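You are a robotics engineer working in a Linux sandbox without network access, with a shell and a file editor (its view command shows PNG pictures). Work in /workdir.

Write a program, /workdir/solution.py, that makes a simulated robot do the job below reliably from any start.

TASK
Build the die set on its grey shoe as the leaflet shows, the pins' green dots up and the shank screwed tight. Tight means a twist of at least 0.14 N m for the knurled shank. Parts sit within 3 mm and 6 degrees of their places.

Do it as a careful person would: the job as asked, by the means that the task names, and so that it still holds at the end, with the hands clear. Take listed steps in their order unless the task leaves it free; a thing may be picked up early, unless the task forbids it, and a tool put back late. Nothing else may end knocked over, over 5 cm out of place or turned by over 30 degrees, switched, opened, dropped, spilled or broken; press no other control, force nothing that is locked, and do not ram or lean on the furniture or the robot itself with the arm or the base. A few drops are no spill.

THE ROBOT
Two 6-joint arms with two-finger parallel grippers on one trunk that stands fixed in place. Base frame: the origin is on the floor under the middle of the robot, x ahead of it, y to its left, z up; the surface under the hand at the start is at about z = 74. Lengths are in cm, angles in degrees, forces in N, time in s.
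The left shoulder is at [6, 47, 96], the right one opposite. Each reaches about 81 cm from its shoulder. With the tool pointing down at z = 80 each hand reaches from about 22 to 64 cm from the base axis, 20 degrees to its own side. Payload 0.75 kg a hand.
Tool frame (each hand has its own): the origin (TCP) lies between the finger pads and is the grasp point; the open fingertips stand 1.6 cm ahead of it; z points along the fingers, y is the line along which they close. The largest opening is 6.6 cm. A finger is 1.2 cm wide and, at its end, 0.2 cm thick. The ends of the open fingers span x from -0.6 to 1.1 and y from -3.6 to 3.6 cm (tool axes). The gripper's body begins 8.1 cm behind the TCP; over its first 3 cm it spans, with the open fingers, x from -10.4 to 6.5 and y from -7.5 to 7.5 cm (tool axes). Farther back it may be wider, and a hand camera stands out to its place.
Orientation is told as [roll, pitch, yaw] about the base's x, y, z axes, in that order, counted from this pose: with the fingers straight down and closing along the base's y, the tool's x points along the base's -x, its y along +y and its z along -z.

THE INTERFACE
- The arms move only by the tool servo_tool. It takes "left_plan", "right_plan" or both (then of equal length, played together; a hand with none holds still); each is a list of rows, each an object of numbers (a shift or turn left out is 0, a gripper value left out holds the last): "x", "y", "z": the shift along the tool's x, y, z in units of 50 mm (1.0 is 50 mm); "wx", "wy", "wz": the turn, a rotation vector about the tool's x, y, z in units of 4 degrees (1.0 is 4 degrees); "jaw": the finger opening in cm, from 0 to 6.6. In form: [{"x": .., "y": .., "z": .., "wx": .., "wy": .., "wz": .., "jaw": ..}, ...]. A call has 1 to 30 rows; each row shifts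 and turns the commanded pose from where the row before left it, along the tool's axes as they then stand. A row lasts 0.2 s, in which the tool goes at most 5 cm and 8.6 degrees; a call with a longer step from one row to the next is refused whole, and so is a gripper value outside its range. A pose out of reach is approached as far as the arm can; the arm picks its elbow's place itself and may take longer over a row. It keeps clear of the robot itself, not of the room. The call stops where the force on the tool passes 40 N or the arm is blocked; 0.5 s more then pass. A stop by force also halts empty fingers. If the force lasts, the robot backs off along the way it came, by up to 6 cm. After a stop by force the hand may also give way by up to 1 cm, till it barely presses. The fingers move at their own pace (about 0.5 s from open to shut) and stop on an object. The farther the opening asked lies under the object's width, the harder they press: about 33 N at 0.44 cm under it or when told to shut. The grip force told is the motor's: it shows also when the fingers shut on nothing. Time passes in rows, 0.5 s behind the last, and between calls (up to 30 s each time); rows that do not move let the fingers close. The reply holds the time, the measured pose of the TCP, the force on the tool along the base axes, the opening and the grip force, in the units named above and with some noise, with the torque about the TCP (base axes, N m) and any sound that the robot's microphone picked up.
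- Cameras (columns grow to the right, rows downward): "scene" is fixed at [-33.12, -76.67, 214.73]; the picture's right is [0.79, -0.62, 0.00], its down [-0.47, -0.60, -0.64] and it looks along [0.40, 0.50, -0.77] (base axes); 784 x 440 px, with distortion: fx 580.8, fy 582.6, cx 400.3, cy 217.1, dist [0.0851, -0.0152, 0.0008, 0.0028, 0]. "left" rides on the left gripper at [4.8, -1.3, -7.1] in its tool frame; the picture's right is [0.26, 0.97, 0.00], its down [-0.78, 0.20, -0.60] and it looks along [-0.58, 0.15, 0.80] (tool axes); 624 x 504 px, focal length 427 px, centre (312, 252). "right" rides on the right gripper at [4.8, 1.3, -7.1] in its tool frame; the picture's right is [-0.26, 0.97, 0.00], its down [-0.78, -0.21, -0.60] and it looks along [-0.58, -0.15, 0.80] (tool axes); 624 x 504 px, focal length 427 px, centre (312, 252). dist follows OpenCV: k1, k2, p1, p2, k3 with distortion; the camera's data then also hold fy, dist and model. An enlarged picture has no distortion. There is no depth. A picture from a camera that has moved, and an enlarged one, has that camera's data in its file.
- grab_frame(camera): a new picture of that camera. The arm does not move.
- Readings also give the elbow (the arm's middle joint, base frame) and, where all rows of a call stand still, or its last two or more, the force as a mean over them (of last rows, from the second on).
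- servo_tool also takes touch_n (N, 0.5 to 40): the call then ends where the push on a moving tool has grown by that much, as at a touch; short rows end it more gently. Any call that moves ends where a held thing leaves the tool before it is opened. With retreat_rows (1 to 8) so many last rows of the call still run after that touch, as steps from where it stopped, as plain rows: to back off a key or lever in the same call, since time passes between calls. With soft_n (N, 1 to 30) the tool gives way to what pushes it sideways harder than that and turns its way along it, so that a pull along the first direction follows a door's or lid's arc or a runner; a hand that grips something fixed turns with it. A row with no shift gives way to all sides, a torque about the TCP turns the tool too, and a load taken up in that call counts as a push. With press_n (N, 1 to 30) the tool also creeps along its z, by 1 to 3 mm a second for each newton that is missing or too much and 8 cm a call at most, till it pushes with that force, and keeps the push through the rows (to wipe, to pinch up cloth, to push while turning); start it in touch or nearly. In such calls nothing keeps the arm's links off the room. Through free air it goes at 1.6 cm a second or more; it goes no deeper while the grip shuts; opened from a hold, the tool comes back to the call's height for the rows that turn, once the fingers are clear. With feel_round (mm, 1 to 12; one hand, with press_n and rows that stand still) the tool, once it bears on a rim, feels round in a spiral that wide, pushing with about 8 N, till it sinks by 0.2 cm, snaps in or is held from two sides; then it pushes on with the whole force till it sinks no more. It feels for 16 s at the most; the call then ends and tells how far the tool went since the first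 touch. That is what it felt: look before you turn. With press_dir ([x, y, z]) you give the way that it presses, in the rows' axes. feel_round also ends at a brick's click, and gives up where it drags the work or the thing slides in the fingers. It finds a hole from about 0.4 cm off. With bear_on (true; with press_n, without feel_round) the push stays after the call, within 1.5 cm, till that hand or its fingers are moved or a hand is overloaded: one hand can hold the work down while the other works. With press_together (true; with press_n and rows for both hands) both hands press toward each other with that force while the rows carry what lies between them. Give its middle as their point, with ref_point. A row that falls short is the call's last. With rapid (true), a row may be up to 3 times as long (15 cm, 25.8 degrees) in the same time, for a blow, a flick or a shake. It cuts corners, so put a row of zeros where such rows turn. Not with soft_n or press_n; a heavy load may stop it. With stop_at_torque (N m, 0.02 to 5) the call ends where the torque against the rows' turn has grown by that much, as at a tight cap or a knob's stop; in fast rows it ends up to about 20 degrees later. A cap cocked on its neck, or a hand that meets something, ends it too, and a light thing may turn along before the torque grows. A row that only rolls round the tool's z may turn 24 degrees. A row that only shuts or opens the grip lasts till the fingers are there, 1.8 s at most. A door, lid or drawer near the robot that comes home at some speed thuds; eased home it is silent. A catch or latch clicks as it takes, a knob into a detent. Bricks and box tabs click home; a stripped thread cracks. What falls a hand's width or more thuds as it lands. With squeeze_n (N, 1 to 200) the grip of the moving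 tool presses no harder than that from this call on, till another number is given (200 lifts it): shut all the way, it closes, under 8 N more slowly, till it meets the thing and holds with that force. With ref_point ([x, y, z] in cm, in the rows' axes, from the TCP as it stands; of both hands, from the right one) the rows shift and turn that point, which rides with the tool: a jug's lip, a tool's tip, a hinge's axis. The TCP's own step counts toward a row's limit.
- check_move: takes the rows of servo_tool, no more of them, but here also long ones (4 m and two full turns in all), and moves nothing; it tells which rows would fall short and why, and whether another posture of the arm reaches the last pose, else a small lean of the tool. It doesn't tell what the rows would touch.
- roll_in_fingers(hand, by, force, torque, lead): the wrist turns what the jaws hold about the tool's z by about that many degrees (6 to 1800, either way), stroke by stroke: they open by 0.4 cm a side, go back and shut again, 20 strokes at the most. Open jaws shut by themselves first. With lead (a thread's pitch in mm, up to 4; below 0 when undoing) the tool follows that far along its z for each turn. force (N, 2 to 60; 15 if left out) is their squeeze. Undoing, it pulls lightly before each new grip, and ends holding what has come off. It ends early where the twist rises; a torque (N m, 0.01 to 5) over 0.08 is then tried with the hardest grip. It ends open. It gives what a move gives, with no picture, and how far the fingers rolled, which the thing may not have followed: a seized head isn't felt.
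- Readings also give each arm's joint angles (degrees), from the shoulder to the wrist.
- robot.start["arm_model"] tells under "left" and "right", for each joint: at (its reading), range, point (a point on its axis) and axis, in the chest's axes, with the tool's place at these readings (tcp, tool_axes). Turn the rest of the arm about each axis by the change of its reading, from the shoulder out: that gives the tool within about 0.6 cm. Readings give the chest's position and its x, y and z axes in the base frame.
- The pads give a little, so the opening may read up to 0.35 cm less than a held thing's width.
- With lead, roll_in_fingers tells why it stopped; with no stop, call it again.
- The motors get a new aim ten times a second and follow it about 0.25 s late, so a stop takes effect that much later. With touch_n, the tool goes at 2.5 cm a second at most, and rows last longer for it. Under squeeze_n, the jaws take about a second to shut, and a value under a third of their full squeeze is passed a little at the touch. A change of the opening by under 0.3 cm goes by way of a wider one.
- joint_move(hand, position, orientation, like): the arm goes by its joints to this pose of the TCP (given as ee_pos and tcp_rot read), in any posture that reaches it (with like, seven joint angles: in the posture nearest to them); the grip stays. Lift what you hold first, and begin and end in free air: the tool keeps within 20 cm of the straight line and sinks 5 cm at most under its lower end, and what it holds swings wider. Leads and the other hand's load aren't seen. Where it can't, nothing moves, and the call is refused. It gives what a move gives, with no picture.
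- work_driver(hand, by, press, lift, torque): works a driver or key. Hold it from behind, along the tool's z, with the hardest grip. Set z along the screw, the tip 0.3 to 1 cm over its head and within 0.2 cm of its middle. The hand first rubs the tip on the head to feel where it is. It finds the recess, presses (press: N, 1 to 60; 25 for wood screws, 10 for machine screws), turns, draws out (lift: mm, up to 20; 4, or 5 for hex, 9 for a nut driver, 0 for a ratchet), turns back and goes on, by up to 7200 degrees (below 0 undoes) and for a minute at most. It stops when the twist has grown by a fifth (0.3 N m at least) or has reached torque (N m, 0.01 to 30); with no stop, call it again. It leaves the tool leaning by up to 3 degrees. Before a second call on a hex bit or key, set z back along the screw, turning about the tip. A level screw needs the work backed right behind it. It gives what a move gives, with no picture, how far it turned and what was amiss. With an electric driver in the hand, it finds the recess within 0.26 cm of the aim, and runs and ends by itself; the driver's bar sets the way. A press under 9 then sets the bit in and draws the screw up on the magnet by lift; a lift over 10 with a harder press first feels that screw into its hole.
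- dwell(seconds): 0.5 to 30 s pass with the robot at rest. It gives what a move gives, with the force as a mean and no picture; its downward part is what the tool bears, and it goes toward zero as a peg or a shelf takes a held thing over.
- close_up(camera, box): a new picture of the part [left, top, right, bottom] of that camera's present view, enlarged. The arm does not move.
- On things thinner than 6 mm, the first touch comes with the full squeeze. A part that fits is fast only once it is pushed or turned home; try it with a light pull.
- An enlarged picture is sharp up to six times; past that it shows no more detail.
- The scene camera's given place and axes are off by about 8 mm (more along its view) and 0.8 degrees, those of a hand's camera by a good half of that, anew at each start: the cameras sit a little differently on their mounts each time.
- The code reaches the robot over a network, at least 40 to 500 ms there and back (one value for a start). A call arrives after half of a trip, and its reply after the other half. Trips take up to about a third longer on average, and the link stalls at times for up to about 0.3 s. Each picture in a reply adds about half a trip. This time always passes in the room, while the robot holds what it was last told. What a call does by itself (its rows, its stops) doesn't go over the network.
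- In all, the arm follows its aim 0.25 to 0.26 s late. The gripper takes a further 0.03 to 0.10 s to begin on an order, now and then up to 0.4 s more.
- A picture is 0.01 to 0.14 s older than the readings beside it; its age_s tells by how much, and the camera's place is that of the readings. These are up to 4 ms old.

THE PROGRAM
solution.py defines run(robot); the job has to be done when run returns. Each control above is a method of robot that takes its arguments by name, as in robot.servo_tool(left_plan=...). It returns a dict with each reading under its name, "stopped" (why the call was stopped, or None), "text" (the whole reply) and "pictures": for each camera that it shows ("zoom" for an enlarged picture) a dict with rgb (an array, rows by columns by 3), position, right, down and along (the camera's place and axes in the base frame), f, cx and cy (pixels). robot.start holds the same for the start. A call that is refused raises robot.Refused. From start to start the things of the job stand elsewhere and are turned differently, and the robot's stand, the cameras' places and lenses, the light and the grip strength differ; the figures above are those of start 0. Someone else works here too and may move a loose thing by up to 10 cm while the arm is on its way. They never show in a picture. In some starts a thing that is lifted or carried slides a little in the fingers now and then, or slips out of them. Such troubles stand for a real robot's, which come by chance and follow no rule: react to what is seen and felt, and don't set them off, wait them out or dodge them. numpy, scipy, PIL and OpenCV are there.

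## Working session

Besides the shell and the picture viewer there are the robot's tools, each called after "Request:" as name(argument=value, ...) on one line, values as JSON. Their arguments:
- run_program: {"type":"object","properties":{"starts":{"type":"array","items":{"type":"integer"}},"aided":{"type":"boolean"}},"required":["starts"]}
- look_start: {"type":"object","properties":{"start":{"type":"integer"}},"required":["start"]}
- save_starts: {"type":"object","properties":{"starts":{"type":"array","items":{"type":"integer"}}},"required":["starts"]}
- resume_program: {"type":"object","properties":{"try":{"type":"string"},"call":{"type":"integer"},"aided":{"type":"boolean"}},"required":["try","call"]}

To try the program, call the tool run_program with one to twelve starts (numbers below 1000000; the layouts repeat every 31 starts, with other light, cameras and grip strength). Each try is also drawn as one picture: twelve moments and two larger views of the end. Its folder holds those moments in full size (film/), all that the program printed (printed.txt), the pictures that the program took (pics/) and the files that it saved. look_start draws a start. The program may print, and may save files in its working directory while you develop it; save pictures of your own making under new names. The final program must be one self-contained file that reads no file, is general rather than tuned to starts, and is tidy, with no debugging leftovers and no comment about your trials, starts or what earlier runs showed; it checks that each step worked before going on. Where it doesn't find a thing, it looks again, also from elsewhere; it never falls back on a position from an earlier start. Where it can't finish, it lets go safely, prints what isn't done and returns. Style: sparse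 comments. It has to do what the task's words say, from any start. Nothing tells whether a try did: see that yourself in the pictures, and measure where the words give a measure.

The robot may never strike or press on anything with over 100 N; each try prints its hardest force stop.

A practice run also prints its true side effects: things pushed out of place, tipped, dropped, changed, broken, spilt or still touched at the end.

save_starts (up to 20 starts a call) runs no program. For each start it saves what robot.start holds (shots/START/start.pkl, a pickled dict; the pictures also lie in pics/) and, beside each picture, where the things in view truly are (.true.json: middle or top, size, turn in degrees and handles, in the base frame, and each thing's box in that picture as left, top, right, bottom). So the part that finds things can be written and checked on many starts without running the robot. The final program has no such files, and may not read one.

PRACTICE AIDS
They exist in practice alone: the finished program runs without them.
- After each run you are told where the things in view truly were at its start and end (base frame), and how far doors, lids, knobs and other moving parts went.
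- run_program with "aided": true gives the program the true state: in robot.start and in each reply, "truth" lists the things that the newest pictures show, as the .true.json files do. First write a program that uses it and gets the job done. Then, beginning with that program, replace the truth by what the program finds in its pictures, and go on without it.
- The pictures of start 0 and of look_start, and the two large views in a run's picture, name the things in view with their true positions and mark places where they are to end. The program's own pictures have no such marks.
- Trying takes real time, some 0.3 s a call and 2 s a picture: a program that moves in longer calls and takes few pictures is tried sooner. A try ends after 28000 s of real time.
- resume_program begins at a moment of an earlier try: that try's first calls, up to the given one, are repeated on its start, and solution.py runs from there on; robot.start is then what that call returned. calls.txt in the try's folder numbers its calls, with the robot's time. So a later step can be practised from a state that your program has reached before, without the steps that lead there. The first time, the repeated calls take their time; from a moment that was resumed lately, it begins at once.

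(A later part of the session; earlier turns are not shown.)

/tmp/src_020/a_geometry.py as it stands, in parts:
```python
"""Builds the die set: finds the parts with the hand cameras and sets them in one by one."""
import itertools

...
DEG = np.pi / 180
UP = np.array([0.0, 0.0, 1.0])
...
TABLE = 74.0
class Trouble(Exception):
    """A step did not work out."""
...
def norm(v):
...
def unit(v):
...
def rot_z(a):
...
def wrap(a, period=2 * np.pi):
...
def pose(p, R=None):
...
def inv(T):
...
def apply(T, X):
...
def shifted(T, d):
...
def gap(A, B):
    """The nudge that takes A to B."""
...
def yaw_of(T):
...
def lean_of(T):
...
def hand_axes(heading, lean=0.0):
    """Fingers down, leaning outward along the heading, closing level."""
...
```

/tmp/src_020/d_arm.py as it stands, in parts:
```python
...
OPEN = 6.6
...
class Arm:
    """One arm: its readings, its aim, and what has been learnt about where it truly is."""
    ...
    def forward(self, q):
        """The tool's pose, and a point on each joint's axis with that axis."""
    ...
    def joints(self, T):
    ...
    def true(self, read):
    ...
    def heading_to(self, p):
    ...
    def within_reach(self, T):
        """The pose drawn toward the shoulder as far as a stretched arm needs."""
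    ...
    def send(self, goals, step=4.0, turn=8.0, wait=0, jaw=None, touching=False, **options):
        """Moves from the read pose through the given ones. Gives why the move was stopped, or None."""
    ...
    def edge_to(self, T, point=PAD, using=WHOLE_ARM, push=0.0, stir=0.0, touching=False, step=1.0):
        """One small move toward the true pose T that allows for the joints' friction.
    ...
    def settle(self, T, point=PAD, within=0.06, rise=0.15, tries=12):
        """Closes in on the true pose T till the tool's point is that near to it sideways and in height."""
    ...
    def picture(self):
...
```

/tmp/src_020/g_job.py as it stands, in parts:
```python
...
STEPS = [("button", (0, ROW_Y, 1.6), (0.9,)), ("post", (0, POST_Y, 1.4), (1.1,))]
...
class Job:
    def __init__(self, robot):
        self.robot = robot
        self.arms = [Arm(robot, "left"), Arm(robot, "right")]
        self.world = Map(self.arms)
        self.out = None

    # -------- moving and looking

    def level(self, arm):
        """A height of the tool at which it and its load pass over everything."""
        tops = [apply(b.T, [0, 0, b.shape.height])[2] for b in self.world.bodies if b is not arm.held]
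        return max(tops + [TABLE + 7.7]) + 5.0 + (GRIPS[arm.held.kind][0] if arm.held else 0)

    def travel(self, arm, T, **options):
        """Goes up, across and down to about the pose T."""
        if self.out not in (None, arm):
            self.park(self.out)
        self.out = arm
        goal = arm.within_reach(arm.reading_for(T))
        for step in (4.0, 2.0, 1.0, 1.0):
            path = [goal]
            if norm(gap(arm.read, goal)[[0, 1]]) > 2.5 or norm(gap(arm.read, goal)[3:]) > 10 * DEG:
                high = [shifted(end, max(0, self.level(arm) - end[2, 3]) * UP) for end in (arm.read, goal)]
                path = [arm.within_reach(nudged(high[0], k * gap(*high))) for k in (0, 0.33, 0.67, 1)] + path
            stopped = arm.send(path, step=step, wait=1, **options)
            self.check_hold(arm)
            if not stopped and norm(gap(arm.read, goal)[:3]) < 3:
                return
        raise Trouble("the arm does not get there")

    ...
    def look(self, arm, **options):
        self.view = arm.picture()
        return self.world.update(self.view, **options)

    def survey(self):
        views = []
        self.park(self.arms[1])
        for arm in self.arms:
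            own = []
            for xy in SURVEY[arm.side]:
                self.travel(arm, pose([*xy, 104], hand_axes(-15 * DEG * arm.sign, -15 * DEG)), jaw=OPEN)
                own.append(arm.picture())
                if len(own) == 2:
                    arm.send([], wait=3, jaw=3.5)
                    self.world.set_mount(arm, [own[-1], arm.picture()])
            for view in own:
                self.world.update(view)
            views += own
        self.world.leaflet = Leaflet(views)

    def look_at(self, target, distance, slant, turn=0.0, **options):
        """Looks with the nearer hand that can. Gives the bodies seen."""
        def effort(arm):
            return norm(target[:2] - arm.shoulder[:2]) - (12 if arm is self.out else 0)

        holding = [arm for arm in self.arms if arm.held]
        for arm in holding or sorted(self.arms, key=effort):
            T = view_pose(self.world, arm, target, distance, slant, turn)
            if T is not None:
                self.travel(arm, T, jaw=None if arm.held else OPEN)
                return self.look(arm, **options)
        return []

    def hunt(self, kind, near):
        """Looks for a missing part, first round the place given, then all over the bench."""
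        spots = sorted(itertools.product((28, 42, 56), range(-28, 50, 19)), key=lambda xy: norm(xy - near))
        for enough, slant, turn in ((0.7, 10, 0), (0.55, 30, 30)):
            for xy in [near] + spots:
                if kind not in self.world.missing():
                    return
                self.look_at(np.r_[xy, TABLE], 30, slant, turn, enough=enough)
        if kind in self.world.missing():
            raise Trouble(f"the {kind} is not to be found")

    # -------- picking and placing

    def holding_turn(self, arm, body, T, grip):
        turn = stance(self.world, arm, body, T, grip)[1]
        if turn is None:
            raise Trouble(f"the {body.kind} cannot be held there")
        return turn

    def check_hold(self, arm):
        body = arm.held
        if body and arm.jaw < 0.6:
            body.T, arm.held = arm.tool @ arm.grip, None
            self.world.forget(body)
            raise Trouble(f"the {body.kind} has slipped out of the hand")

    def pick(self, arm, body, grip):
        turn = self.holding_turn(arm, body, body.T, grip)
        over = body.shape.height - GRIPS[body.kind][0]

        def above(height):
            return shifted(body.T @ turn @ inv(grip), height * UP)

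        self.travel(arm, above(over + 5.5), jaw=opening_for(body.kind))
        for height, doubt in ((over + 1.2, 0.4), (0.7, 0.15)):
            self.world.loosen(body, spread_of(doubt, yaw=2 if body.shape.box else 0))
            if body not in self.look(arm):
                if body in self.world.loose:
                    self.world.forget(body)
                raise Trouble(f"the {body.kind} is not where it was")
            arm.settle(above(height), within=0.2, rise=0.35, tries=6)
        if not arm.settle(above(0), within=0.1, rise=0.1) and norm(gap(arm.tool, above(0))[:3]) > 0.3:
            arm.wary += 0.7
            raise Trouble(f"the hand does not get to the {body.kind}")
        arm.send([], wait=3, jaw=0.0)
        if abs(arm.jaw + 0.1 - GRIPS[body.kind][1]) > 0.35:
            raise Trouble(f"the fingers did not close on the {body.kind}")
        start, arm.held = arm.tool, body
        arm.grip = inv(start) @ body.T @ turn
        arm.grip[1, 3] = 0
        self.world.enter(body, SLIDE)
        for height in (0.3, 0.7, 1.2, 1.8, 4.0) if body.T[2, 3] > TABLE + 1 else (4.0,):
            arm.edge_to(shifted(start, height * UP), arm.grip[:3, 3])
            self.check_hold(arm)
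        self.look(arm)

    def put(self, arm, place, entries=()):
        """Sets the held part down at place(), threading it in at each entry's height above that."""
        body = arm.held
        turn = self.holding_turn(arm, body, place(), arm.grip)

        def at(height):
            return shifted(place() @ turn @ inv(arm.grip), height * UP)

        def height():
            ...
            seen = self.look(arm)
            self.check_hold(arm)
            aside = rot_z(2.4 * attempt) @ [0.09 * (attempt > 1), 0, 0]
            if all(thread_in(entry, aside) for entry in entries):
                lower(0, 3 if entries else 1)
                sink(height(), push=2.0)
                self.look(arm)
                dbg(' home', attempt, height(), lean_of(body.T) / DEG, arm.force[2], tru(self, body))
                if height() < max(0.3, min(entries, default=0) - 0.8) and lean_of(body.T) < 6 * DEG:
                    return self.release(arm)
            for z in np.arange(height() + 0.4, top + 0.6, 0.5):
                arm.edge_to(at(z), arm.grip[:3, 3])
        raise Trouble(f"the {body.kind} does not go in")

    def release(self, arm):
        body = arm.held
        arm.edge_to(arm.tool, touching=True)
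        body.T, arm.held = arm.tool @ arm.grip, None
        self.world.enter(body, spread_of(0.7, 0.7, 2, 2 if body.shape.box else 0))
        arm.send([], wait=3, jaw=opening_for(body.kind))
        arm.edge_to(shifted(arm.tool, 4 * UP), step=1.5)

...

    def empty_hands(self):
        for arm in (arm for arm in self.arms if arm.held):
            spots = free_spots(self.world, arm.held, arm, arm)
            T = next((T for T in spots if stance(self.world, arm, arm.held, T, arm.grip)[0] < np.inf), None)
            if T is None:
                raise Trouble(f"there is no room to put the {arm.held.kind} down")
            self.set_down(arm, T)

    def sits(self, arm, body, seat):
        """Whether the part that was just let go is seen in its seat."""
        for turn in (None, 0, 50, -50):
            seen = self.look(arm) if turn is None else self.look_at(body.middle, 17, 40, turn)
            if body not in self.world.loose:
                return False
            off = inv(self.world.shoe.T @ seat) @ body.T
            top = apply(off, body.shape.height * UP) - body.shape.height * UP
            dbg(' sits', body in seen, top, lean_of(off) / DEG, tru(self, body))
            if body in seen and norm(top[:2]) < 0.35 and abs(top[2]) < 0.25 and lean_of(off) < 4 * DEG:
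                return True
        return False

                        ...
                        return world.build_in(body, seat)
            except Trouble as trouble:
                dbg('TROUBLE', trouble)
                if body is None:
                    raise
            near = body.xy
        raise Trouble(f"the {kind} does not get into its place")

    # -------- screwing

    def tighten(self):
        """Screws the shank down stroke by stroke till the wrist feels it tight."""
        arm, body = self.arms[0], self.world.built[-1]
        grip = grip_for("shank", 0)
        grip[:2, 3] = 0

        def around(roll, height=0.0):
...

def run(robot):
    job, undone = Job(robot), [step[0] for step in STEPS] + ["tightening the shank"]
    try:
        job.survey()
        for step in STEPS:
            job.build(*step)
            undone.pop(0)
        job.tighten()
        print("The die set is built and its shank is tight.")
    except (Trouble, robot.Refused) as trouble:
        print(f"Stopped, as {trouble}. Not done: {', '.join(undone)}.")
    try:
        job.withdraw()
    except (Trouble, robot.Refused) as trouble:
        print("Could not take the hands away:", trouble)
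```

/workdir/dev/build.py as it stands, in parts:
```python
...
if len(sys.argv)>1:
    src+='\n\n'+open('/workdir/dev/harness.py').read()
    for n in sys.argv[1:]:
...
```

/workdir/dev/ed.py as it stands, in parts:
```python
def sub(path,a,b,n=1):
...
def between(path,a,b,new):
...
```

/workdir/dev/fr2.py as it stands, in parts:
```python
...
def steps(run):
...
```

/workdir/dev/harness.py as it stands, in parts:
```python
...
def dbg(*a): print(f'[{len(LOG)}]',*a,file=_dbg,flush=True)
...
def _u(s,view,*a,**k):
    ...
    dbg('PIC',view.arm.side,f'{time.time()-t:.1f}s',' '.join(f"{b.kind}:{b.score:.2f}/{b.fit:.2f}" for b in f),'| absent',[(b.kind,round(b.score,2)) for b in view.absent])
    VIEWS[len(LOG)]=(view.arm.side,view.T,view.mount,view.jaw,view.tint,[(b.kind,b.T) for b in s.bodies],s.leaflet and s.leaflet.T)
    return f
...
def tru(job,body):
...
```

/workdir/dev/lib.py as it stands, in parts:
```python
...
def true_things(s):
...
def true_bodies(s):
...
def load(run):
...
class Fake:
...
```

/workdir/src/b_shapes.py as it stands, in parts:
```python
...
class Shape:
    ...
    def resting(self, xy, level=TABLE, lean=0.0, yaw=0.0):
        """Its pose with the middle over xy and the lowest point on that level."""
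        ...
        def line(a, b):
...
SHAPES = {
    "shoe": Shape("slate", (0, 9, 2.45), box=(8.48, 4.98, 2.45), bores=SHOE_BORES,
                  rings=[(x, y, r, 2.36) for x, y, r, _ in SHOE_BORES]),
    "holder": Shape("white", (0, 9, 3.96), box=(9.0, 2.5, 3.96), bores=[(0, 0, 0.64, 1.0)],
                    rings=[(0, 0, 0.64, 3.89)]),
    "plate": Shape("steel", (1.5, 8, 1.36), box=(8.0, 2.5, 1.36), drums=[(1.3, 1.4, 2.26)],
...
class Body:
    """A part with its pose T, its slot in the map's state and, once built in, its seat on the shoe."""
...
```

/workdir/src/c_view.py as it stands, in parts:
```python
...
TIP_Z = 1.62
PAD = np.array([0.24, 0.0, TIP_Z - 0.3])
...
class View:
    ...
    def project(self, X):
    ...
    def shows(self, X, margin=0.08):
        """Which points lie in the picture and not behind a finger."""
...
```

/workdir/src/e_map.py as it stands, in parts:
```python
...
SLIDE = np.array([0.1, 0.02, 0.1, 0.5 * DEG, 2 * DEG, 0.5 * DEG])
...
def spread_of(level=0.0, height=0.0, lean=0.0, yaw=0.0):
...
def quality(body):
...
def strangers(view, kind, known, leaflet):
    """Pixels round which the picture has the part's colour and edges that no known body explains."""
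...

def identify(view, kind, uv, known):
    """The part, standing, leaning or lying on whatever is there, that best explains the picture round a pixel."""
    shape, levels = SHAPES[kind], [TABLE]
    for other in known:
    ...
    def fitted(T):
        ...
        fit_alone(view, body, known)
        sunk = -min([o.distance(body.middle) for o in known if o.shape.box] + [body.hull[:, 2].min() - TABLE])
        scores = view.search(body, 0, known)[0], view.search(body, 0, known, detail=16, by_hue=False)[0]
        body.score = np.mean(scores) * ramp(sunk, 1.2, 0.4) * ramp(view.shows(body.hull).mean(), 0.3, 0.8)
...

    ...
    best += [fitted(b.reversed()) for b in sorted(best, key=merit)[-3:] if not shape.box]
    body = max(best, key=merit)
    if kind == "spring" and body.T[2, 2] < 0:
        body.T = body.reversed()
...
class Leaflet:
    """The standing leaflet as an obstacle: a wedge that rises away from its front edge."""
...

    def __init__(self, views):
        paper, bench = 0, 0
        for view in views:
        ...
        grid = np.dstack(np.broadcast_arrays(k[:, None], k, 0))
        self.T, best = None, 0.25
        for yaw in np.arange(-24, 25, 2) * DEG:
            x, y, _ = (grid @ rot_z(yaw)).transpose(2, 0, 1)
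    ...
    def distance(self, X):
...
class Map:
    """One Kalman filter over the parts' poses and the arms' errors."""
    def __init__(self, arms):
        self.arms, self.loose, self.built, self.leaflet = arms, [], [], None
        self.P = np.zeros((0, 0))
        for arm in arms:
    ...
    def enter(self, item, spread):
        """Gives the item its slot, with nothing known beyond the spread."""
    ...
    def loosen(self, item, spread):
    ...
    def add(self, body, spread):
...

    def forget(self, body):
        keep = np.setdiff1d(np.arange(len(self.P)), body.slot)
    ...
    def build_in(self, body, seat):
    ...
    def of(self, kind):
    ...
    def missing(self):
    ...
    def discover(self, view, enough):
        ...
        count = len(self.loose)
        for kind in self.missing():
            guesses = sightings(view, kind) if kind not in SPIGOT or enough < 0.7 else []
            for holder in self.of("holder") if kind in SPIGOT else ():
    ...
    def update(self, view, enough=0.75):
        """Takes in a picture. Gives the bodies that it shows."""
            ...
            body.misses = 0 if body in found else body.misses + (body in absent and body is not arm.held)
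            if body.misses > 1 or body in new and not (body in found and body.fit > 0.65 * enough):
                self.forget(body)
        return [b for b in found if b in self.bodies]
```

View /workdir/v/a.png

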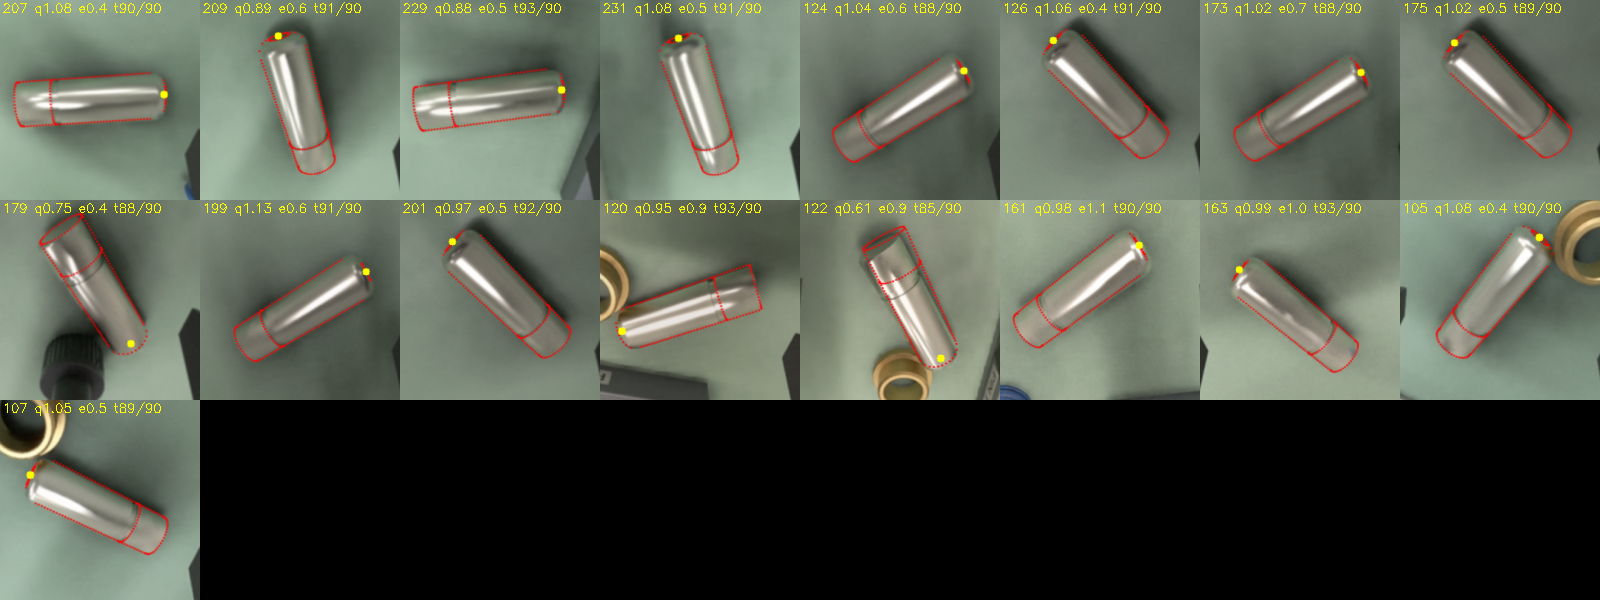

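```bash
cd /workdir && cat > src/f_plan.py <<'E'
# ---------------------------------------------------------------- planning

# For each part: how high on it the fingertips end, its width there, and where they end coming from its foot.
GRIPS = {"button": (1.15, 3.0, 1.7), "post": (1.8, 1.8, 2.8), "pin": (2.9, 2.2, 4.3), "spring": (0.9, 3.4, 1.3),
         "bush": (0.9, 3.0, 0.9), "plate": (0.4, 5.0, 1.0), "punch": (4.0, 1.8, 4.6), "shank": (1.2, 3.6, 2.2)}
ALL_TURNS = np.arange(0, 360, 10) * DEG
Carry = collections.namedtuple("Carry", "cost arm lean goal")


def grip_for(kind, lean):
    """The part's pose in a tool that leans so much against it, about the closing line."""
    R, half = hand_axes(0, lean), 0.3 * abs(np.cos(lean)) + 0.48 * abs(np.sin(lean))
    height = GRIPS[kind][0] + half if np.cos(lean) > -0.1 else GRIPS[kind][2] - half
    return inv(pose(height * UP - R @ PAD, R))


def opening_for(kind):
    return min(OPEN, GRIPS[kind][1] + 1.6)


def hand_balls(arm, jaw):
    """The hand as balls (x, y, z, r) in its own axes, with the margin that each is to keep."""
    balls = [(x, side * (jaw / 2 + y), TIP_Z - d, 0.05 + 0.1 * d)
             for d in (0, 0.8, 1.6, 2.5, 3.5, 4.5, 6, 7.5) for side in (1, -1)
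             for x in np.linspace(-0.25 - 0.362 * d, 0.72 + 0.225 * d, 3) for y in (0.1 * d, 0.22 + 0.44 * d)]
    balls += [(x, y, -8.3, 1.0) for x in (-3, -1, 1, 2.5) for y in np.linspace(-7.5, 7.5, 11)]
    return np.array(balls + [(5.4, -1.4 * arm.sign, -8, 2.4), (-8.3, 0, -11.5, 4.5), (0, 0, -20, 6)])


def room_for(world, X, ignore):
    """How far each point is from the bench and all that stands on it."""
    gaps = [b.distance(X) for b in world.bodies if b is not ignore]
    return np.min(gaps + [X[:, 2] - TABLE, world.leaflet.distance(X) - 0.5], axis=0)


def hand_room(world, tool, balls, ignore=None):
    return room_for(world, apply(tool, balls[:, :3]), ignore) - balls[:, 3]


def drawn_back(tool, height):
    """The tool's pose drawn back along the fingers till it stands so much higher."""
    return shifted(tool, tool[:3, 2] * height / min(tool[2, 2], -0.6))


def route(world, arm, goal):
    """Read poses by which the hand and its load go up, across and down to the read pose goal."""
    way = gap(arm.read, goal)
    if norm(way[:2]) < 2.5 and norm(way[3:]) < 10 * DEG:
        return [goal]
    balls, first, last = hand_balls(arm, arm.jaw if arm.held else OPEN), arm.joints(arm.read), arm.joints(goal)
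    if arm.held:
        balls = np.vstack([balls, np.pad(apply(arm.grip, arm.held.shape.hull), ((0, 0), (0, 1)))])
    stops = np.linspace(0, 1, 2 + int(max(norm(way[:2]) / 3.8, abs(last - first).max() / (15 * DEG))))
    path = [pose(arm.read[:3, 3] + k * way[:3], arm.forward(first + k * (last - first))[0][:3, :3]) for k in stops]
    hulls, level = [b.hull for b in world.bodies if b is not arm.held], TABLE
    for T in path:
        X = apply(arm.true(T), balls[:, :3])
        ground = np.full(len(X), TABLE + (0.0 if arm.held and not world.missing() else 7.7))
        for hull in hulls:
            near = norm(X[:, None, :2] - hull[:, :2]).min(1) < balls[:, 3] + 4.0
            ground[near] = np.maximum(ground[near], hull[:, 2].max())
        level = max(level, T[2, 3] + (ground + 3.0 + balls[:, 3] - X[:, 2]).max())
    path = [arm.within_reach(shifted(T, max(0, level - T[2, 3]) * UP)) for T in path]
    for T, _ in itertools.product(path[1:-1], range(10)):
        T[0, 3] -= (world.leaflet.distance(apply(arm.true(T), balls[:, :3])) - balls[:, 3]).min() < 2
    return path + [goal]


def stance(world, arm, body, T, grip, slack=0.0):
    """The cost and the turn about the part's axis with which the arm best holds the part at T."""
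    balls, best = hand_balls(arm, opening_for(body.kind)), (np.inf, None)
    for angle in (0, np.pi) if body.shape.box else ALL_TURNS:
        turn = pose(0, rot_z(angle))
        tool = T @ turn @ inv(grip)
        askew = abs(wrap(np.arctan2(-tool[0, 1], tool[1, 1]) - arm.heading_to(T[:3, 3]))) / DEG
        cost = 0.12 * askew + 0.4 * max(0, askew - 115) + 25 * abs(tool[2, 1])
        if cost > best[0] or abs(tool[2, 1]) > 0.45 or tool[2, 2] > -0.58 + 0.1 * slack:
            continue
        spare = arm.spare(tool) + 2 * slack
        if spare > 0.5:
            spare = min(spare, arm.spare(shifted(tool, 5 * UP)) + 2 * slack)
            room = hand_room(world, tool, balls, body)
            cost += 3 * max(0, 5 - spare) + 25 * max(0, (np.minimum(balls[:, 3], 0.6) - room).max())
            if spare > 0.5 and room.min() > -0.3 * slack and cost < best[0]:
                best = (cost, turn)
    return best


def free_spots(world, body, giver, taker):
    """Upright poses on the bare bench, the handiest for the two arms first."""
    shape, spots = body.shape, []
    for x, y, yaw in itertools.product(range(27, 57, 2), range(-28, 46, 2), range(0, 180, 30) if shape.box else (0,)):
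        T = pose([x, y, TABLE], rot_z(yaw * DEG))
        X = apply(T, shape.hull * [1, 1, 0] + UP)
        room = min(o.distance(X).min() for o in world.loose if o is not body)
        if room > 1.8 and X[:, 0].min() > 24 and world.leaflet.distance(X).min() > 5:
            stretch = [max(0, norm(T[:2, 3] - arm.shoulder[:2]) - 55) for arm in (giver, taker)]
            cramped = max(0, (4.5 if lean_of(body.T) < 0.6 else 7.5) - room)
            spots.append((stretch[0] + 1.5 * stretch[1] + 2 * cramped + 0.05 * norm(T[:2, 3] - body.xy), T))
    return [T for _, T in sorted(spots, key=lambda spot: spot[0])]


class Planner:
    """Finds the way in which a part is best taken up and carried on toward its seat."""

    def __init__(self, world, body):
        self.world, self.body, self.known = world, body, {}

    def holding(self, arm, T, lean):
        key = arm.side, T.tobytes(), lean
        if key not in self.known:
            self.known[key] = stance(self.world, arm, self.body, T, grip_for(self.body.kind, lean * DEG))[0]
        return self.known[key]

    def carry(self, source, goal, care=1.0):
        """The cheapest way for one hand to take the part from one pose to another."""
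        leans = np.arange(-180, 180, 4)
        tilts = np.array([abs(lean_of(T) / DEG - abs(leans)) for T in (source, goal)])
        efforts = care * (tilts + 0.02 * tilts ** 2).mean(0) + 5 * (leans < -24)
        best = Carry(np.inf, None, 0, goal)
        usable = tilts.max(0) < 53
        for (cost, lean), arm in itertools.product(sorted(zip(efforts[usable], leans[usable])), self.world.arms):
            for T in (source, goal):
                if cost < best.cost:
                    cost += self.holding(arm, T, lean)
            if cost < best.cost:
                best = Carry(cost, arm, lean * DEG, goal)
        return best

    def by_way_of(self, stages, enough):
        """The best first carry over the given pairs of a pose on the bench and the pose after it."""
        found = []
        for stop, after in stages:
            first = self.carry(self.body.T, stop, care=0.3)
            if first.cost < np.inf:
                found.append(first._replace(cost=first.cost + self.carry(stop, after).cost))
            if sum(carry.cost < np.inf for carry in found) == enough:
                break
        return min(found + [Carry(np.inf, None, 0, None)], key=lambda carry: carry.cost)

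    def next_carry(self, goal):
        """To the goal itself, or to where it stands handier, or to where it lies handier; else None."""
        world, body, shape = self.world, self.body, self.body.shape
        best, detour = self.carry(body.T, goal), 45 if body.kind in ("post", "punch") else 22
        giver = self.carry(body.T, body.T).arm if best.cost > detour + 8 else None
        if giver:
            spots = free_spots(world, body, giver, world.arms[0])[:60:2]
            relay = self.by_way_of([(spot, goal) for spot in spots], 5)
            if relay.cost + detour < best.cost:
                best = relay
        if giver and best.cost == np.inf and not shape.box:
            spots = free_spots(world, body, giver, giver)[:18:3]
            best = self.by_way_of([(spot, spot) for spot in spots], 3)
            if best.cost == np.inf:
                best = self.by_way_of([(shape.resting(spot[:2, 3], TABLE, shape.lying * DEG, yaw), spot)
                                       for spot in spots for yaw in ALL_TURNS[::3]], 8)
        return best if best.cost < np.inf else None


def view_pose(world, arm, target, distance, slant, turn=0.0):
    """A clear pose from which the camera sees the target above the fingers, or None."""
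    ray, balls = arm.nominal[:3, :3] @ unit([0, -0.2, 1]), hand_balls(arm, OPEN)
    for farther, lean in itertools.product((0, 3, 6), np.arange(slant - 25, 46, 4)):
        R = hand_axes(arm.heading_to(target) + turn * DEG, lean * DEG)
        T = pose(target - R @ ((distance + farther) * ray + arm.nominal[:3, 3]), R)
        if arm.spare(T) > 2 and hand_room(world, T, balls, arm.held).min() > 2.5:
            return T
    return None
E
cd dev && python3 - <<'E'
from ed import *
M='src/e_map.py'; J='src/g_job.py'
sub('src/a_geometry.py','import itertools','import collections\nimport itertools')
sub(M,'''    def __init__(self, views):
        paper, bench = 0, 0''','''    def __init__(self):
        self.T = None

    def find(self, views):
        paper, bench = 0, 0''')
sub(M,"        self.T, best = None, 0.25\n","        best = 0.25\n")
sub(M,"        self.arms, self.loose, self.built, self.leaflet = arms, [], [], None\n","        self.arms, self.loose, self.built, self.leaflet = arms, [], [], Leaflet()\n        self.lost = {}\n")
sub(M,'''    def forget(self, body):''','''    def lay(self, body):
        """Maps a part anew where it has come to rest, flat on the bench if it is nearly so."""
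        shape, lean = body.shape, lean_of(body.T) / DEG
        rest = min((0, shape.lying, 180), key=lambda angle: abs(angle - lean))
        flat = abs(rest - lean) < (3 if shape.box else 8) and body.hull[:, 2].min() < TABLE + 0.6
        if flat:
            yaw = np.arctan2(body.T[1, 2], body.T[0, 2]) if rest == shape.lying else yaw_of(body.T)
            body.T = shape.resting(body.xy, TABLE, rest * DEG, yaw)
        if body in self.loose:
            self.forget(body)
        body.checked = True
        self.add(body, spread_of(0.7, *((0.01, 0.1) if flat else (0.5, 4)), 4))

    def lose(self, body):
        if body in self.loose:
            self.forget(body)
        self.lost[body.kind] = body.xy

    def forget(self, body):''')
sub(M,'''            if body.misses > 1 or body in new and not (body in found and body.fit > 0.65 * enough):
''','''            if body.misses > 1:
                self.lose(body)
            elif body in new and not (body in found and body.fit > 0.65 * enough):
''')
sub(M,"def identify(view, kind, uv, known):","def identify(view, kind, uv, known, seats=()):")
sub(M,"    body = max(best, key=merit)\n","    best += [fitted(T) for T in seats if norm(view.project(Body(kind, T).middle) - uv) < 60]\n    body = max(best, key=merit)\n")
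sub(M,'''        sunk = -min([o.distance(body.middle) for o in known if o.shape.box] + [body.hull[:, 2].min() - TABLE])
''','''        sunk = -min([o.distance(body.hull).max() - 1 for o in known] + [body.hull[:, 2].min() - TABLE])
''')
sub(M,"        for kind in self.missing():\n            guesses","        for kind in self.missing() if enough < 1 else ():\n            guesses")
between(J,'    def level(self','    def travel','')
between(J,"            path = [goal]\n","            self.check_hold(arm)","            stopped = arm.send(route(self.world, arm, goal), step=step, wait=1, **options)\n")
sub(J,'''        self.view = arm.picture()
        return self.world.update(self.view, **options)
''','''        """Takes a picture into the map. Gives the bodies seen."""
        for _ in range(2):
            self.view = arm.picture()
            seen = self.world.update(self.view, **options)
            if arm.held in seen + [None]:
                break
            self.world.loosen(arm.held, 4 * SLIDE)
        return seen
''')
sub(J,"        self.world.leaflet = Leaflet(views)\n","        self.world.leaflet.find(views)\n        for body in self.world.loose:\n            body.checked = True\n")
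sub(J,'"""Looks with the nearer hand that can. Gives the bodies seen."""','"""Looks with the nearer hand that can. Gives the bodies seen, or None if neither can."""')
sub(J,"                return self.look(arm, **options)\n        return []","                return self.look(arm, **options)\n        return None")
between(J,'    def hunt(','    # -------- picking','''    def seats(self, kind):
        return [self.world.shoe.T @ pose(seat) for k, seat, _ in self.steps[:2] if k == kind and self.world.shoe]

    def examine(self, kind, at):
        """Looks closely from several sides at what may be the part, and maps it once two looks agree."""
        earlier, blanks = [], 0
        for turn in (35, -35, 0, 70, -70, 15, -15):
            if self.look_at(at, 14 + 1.2 * SHAPES[kind].span, 25, turn, enough=1) is None:
                continue
            body = identify(self.view, kind, self.view.project(at), self.world.bodies, self.seats(kind))
            dbg(' examine', kind, body.middle, lean_of(body.T) / DEG, quality(body), tru(self, body))
            if quality(body) < 0.45 or norm(body.middle - at) > 4 + body.shape.span:
                blanks += 1
                if blanks > 1 + len(earlier):
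                    break
                continue
            for other in earlier:
                along = body.T[:3, 2] @ other.T[:3, 2]
                alike = (abs(along) if kind == "spring" else along) > 0.97 and norm(body.middle - other.middle) < 0.9
                if alike and quality(body) + quality(other) > 1.2:
                    self.world.lay(body)
                    return True
            at, earlier = body.middle, earlier + [body]
        return False

    def hunt(self, kind, near, everywhere=True):
        """Looks for a missing part, first round the place given, then all over the bench."""
        world, tried = self.world, []
        spots = sorted(itertools.product((26, 42, 58), range(-32, 60, 17)), key=lambda xy: norm(xy - near))
        sights = [(near, 15, 0, 0.7), (near, 15, 70, 0.7)] + [(xy, 10, 0, 0.7) for xy in spots]
        sights += [(xy, 30, -40, 0.55) for xy in [near] + spots]
        for xy, slant, turn, enough in sights if everywhere else sights[:4]:
            count = len(world.of(kind))
            if self.look_at(np.r_[xy, TABLE], 30, slant, turn, enough=enough) is None:
                continue
            if kind not in GRIPS:
                if len(world.of(kind)) > count:
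                    return
                continue
            view, guesses = self.view, [b for b in world.of(kind) if not b.checked]
            for body in guesses:
                world.forget(body)
            pixels = [view.project(Body(kind, T).middle) for T in self.seats(kind) if view.shows(T[None, :3, 3])[0]]
            pixels += strangers(view, kind, world.bodies, world.leaflet)
            guesses += [identify(view, kind, uv, world.bodies, self.seats(kind)) for uv in pixels]
            for body in sorted(guesses, key=lambda b: 0.02 * norm(b.xy - near) - quality(b)):
                fresh = not any(norm(body.xy - p) < 2.5 and e == enough for p, e in tried)
                if fresh and quality(body) > 0.7 * enough:
                    tried.append((body.xy, enough))
                    if self.examine(kind, body.middle):
                        return

    def take_stock(self, kind):
        """Finds again what has gone from its place, and gives the loose parts of that kind."""
        world = self.world
        for body in [b for b in world.loose if b.kind in GRIPS and not b.checked]:
            world.lose(body)
        for other in world.missing():
            needed = other in ("shoe", kind) and not world.of(other)
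            if other in world.missing() and (needed or other in world.lost):
                self.hunt(other, world.lost.get(other, np.array([42.0, 10.0])), needed)
                if other not in world.missing() or not needed:
                    world.lost.pop(other, None)
        return world.of(kind) if world.shoe else []

''')
sub(J,"        self.out = None\n\n    # --","        self.out, self.view, self.steps = None, None, list(STEPS)\n\n    # --")
sub(J,"turn = stance(self.world, arm, body, T, grip)[1]","turn = stance(self.world, arm, body, T, grip, slack=1.0)[1]")
sub(J,'''            self.world.forget(body)
            raise Trouble(f"the {body.kind} has slipped''','''            self.world.lose(body)
            raise Trouble(f"the {body.kind} has slipped''')
between(J,'    def pick(','    def put(','''    def pick(self, arm, body, grip):
        world, turn = self.world, self.holding_turn(arm, body, body.T, grip)
        over = body.hull[:, 2].max() - apply(body.T @ turn @ inv(grip), PAD)[2] + 0.4

        def above(height):
            return drawn_back(body.T @ turn @ inv(grip), height)

        self.travel(arm, above(over + 5), jaw=opening_for(body.kind))
        for height, doubt in ((over + 1.2, 0.4), (0.7, 0.2)):
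            world.loosen(body, spread_of(doubt, yaw=2))
            if body not in self.look(arm):
                world.lose(body)
                raise Trouble(f"the {body.kind} is not where it was")
            arm.settle(above(height), within=0.2, rise=0.35, tries=6)
        if not arm.settle(above(0), within=0.1, rise=0.1) and norm(gap(arm.tool, above(0))[:3]) > 0.3:
            arm.wary += 0.7
            self.back_off(arm, body)
            raise Trouble(f"the hand does not get to the {body.kind}")
        arm.send([], wait=3, jaw=0.0)
        if not -0.45 < arm.jaw - GRIPS[body.kind][1] < (0.25 if lean_of(body.T) < 0.3 else 0.8):
            self.back_off(arm, body)
            world.lose(body)
            raise Trouble(f"the fingers did not close on the {body.kind}")
        start, arm.held = arm.tool, body
        arm.grip = inv(start) @ body.T @ turn
        arm.grip[1, 3] -= apply(arm.grip, apply(inv(grip), PAD))[1]
        world.enter(body, SLIDE + spread_of(0.1, 0.1, 3, 3) * (lean_of(body.T) > DEG))
        X = np.vstack([body.hull, body.T[:3, 3]])
        caught = [h for h in np.arange(0.3, 7, 0.45) if room_for(world, X + max(0.3, h - 0.6) * UP, body).min() < 0.1]
        for height in caught + [max(caught + [1.5]) + 2]:
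            arm.edge_to(shifted(start, height * UP), arm.grip[:3, 3])
            self.check_hold(arm)
        self.look(arm)

''')
sub(J,"and lean_of(body.T) < 6 * DEG:","and lean_of(inv(place()) @ body.T) < 6 * DEG:")
between(J,'''        arm.send([], wait=3, jaw=opening_for(body.kind))
        arm.edge_to(shifted(arm.tool, 4''','    def empty_hands','''        self.back_off(arm, body)

    def back_off(self, arm, body):
        arm.send([], wait=3, jaw=opening_for(body.kind))
        arm.edge_to(drawn_back(arm.tool, 3.5), step=1.5)

    def set_down(self, arm, T):
        body = arm.held
        self.put(arm, lambda: T)
        self.world.lay(body)
        if body not in self.look(arm):
            self.world.lose(body)

''')
between(J,'    def sits(','    # -------- screwing','''    def sits(self, body, seat, arm=None):
        """Whether the part is seen in that seat, at once from the arm given or else from elsewhere."""
        for turn in [None] * bool(arm) + [0, 50, -50]:
            seen = self.look(arm) if turn is None else self.look_at(body.middle, 17, 40, turn) or []
            if body not in self.world.loose or not self.world.shoe:
                break
            off = inv(self.world.shoe.T @ seat) @ body.T
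            top = apply(off, body.shape.height * UP) - (body.shape.height + 0.1) * UP
            dbg(' sits', body in seen, top, round(lean_of(off) / DEG, 1), round(quality(body), 2), tru(self, body))
            if body in seen and norm(top[:2]) < 0.35 and abs(top[2]) < 0.3 and lean_of(off) < 4 * DEG:
                self.world.build_in(body, seat)
                return True
        return False

    def advance(self, bodies):
        """Takes one of the parts a stage nearer to its seat. Gives the step that this completes, if any."""
        world, (kind, seat, entries) = self.world, self.steps[0]
        for step, body in itertools.product(self.steps[:2], bodies):
            there = step[0] == kind and norm(body.middle - Body(kind, world.shoe.T @ pose(step[1])).middle) < 0.9
            if there and self.sits(body, pose(step[1])):
                return step
        goal = world.shoe.T @ pose(seat)
        for body in sorted(world.of(kind), key=lambda b: -norm(b.middle - self.arms[0].shoulder) - 30 * b.hull[:, 2].min()):
            carry = Planner(world, body).next_carry(goal)
            if carry:
                break
        else:
            raise Trouble(f"no hand can take the {kind}")
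        dbg('=====', kind, carry.arm.side, round(carry.lean / DEG), body.xy, round(lean_of(body.T) / DEG), '->', carry.goal[:3, 3], round(lean_of(carry.goal) / DEG), round(carry.cost))
        self.pick(carry.arm, body, grip_for(kind, carry.lean))
        if carry.goal is not goal:
            return self.set_down(carry.arm, carry.goal)
        shoe = world.shoe
        self.put(carry.arm, lambda: shoe.T @ pose(seat), entries)
        return self.steps[0] if self.sits(body, pose(seat), carry.arm) else world.lose(body)

    def build_next(self):
        kind, last = self.steps[0][0], "it does not stay there"
        for _ in range(12):
            try:
                self.empty_hands()
                bodies = self.take_stock(kind)
                if not bodies:
                    last = "it or the shoe is not to be found"
                    break
                done = self.advance(bodies)
                if done:
                    return self.steps.remove(done)
            except Trouble as trouble:
                dbg('TROUBLE', trouble)
                last = trouble
        raise Trouble(f"the {kind} did not get to its place: {last}")

''')
between(J,'def run(robot):','    try:\n        job.withdraw','''def run(robot):
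    job = Job(robot)
    try:
        job.survey()
        while job.steps:
            job.build_next()
        job.tighten()
        print("The die set is built and its shank is tight.")
    except (Trouble, robot.Refused) as trouble:
        undone = [step[0] for step in job.steps] + ["tightening the shank"]
        print(f"Stopped, as {trouble}. Not done: {', '.join(undone)}.")
''')
sub('dev/harness.py',"s.leaflet and s.leaflet.T","s.leaflet.T")
E
cat > plan_all.py <<'E'
from lib import *
def world_of(s):
    st=pickle.load(open(f'shots/{s}/start.pkl','rb')); arms=[Arm(Fake(st),h) for h in ('left','right')]; M=Map(arms)
    for b in true_bodies(s): M.add(b,spread_of())
    for t in true_things(s):
        if t['name']=='leaflet':
            y=wrap(t['yaw']*DEG,np.pi/2); M.leaflet.T=pose([*t['centre'][:2],74],rot_z(y))@pose([-9,0,0])
    return M
def chain(M,b,goal):
    o=[]
    for _ in range(4):
        c=Planner(M,b).next_carry(goal)
        if not c: return o+['FAIL']
        o.append(f"{c.arm.side[0].upper()}{c.lean/DEG:.0f}"+('_' if lean_of(c.goal)>1 else '')); b.T=c.goal
        if c.goal is goal: return o
    return o+['LOOP']
if __name__=='__main__':
  for s in range(int(sys.argv[1]),31,2):
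    M=world_of(s); out=[]; t0=time.time()
    for kind,seat,_ in STEPS:
        c=M.of(kind)
        if not c: out.append('?'); continue
        b=max(c,key=lambda b:norm(b.middle-M.arms[0].shoulder)); o=chain(M,b,M.shoe.T@pose(seat))
        out.append(kind[:2]+':'+'>'.join(o)); M.build_in(b,pose(seat))
    print(f'{s:2d}',' '.join(o for o in out if o[3:] not in ('L0','L4','L8')),round(time.time()-t0))
E
cd .. && (python3 dev/plan_all.py 0 > /tmp/p0.txt 2>&1 & python3 dev/plan_all.py 1 > /tmp/p1.txt 2>&1; wait); sort -n /tmp/p0.txt /tmp/p1.txt
```

```text
 0 po:R28 pl:R0>L0 pu:R8>L0 sh:R0>L0 5
 1 po:R28 pi:L16 sp:L48>L4 pl:R8>L0 pu:R0>L0 6
 2 po:R20 pi:L16 sp:L16 pl:R12>L0 sh:R0>L0 4
 3 bu:L16 po:R0>L0 pi:R24>L12 pi:L28>L0 sp:L12 bu:L12 pl:R4>L4 pu:R0>L4 sh:R0>L4 10
 4 bu:R0>L0 po:R28 pi:L20 sp:L16 pl:R8>L0 pu:R0>L0 5
 5 po:L28 pi:L12 pl:R24>L0 sh:R0>L0 4
 6 po:R20 pl:R16>L0 2
 7 po:R16 pl:R24 pu:R20 2
 8 po:L24 pl:R16>L0 pu:R0>L0 sh:R4>L0 5
 9 bu:R0>L0 po:R28 ? pl:R4>L0 pu:L12 sh:L16 3
10 po:L16 pl:FAIL pu:R0>L0 sh:L12 3
11 po:L20 pl:R20>L0 2
12 po:L24 sp:L16 pl:R16>L0 sh:L16 3
13 bu:R0>L0 po:R20 pi:R16 sp:L16 pl:R16>L0 sh:L-4 3
14 bu:L16 po:R0>L0 pi:L24 sp:L12 bu:L12 pl:R0>L4 pu:R12>L4 sh:R16>L4 7
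15 po:L20 pi:L16 pl:R32>L0 2
16 po:L16 bu:L-4 pu:L12 sh:R4>L0 2
17 po:R16 bu:L-4 ? pl:R24 pu:R20 sh:R0>L0 3
18 po:R0>L0 pl:R8>L0 sh:R0>L0 3
19 bu:L16 po:R28 sp:L16 pl:R0>L0 pu:R0>L0 3
20 po:L24 pl:R4>L0 sh:L12 2
21 pl:R32 pu:R28 sh:R0>L0 3
22 bu:L16 po:R28 pi:L20 pi:L12 pl:R0>L0 3
23 po:R28 pi:L32>L4 pl:R0>L0 sh:R0>L0 4
24 po:R0>L0 sp:R0>L0 pl:FAIL sh:R20>L0 4
25 po:L16 pi:L12 pl:R0>L12 pu:R32>L0 3
26 bu:R0>L0 po:R28 sp:R20>L4 pl:R0>L0 pu:L28 sh:FAIL 5
27 bu:L16 po:R28 pl:R4>L0 sh:R0>L0 4
28 bu:L12 po:R28 pi:L16 pl:R12>L0 3
29 po:L12 ? pl:L28 sh:R0>L0 3
30 bu:L16 po:R0>L0 bu:L-8 pu:R0>L0 3
```

```bash
cd /workdir; wc -l src/*.py; ls dev runs | head -120
```

```text
   97 src/a_geometry.py
  177 src/b_shapes.py
  198 src/c_view.py
  234 src/d_arm.py
  401 src/e_map.py
  168 src/f_plan.py
  398 src/g_job.py
 1673 total
dev:
bodyfit.py
build.py
d
ed.py
errm.py
fing.py
fr.py
fr2.py
fr3.py
fr4.py
harness.py
jl.py
k0.py
lib.py
mont.py
ov.py
over.py
plan_all.py
posefit.py
poses.pkl
reach.py
replay8.py
shapefit.py
shots.py
t1.py
t2.py
t3.py
t_ident.py
tx.py
x_drop.py
x_probe.py
x_restore.py
x_screw.py
x_screw2.py
x_step.py
x_survey.py
x_try.py

runs:
002_start1
004_start1
005_start10
006_start1
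008_start1
008_start12
008_start27
008_start9
009_start27
010_start62
010_start63
011_start47
012_start47
013_start48
014_start47
015_start47
016_start47
017_start35
017_start47
018_start47
019_start47
020_start100
020_start101
020_start102
020_start103
021_start104
021_start105
021_start106
021_start107
```

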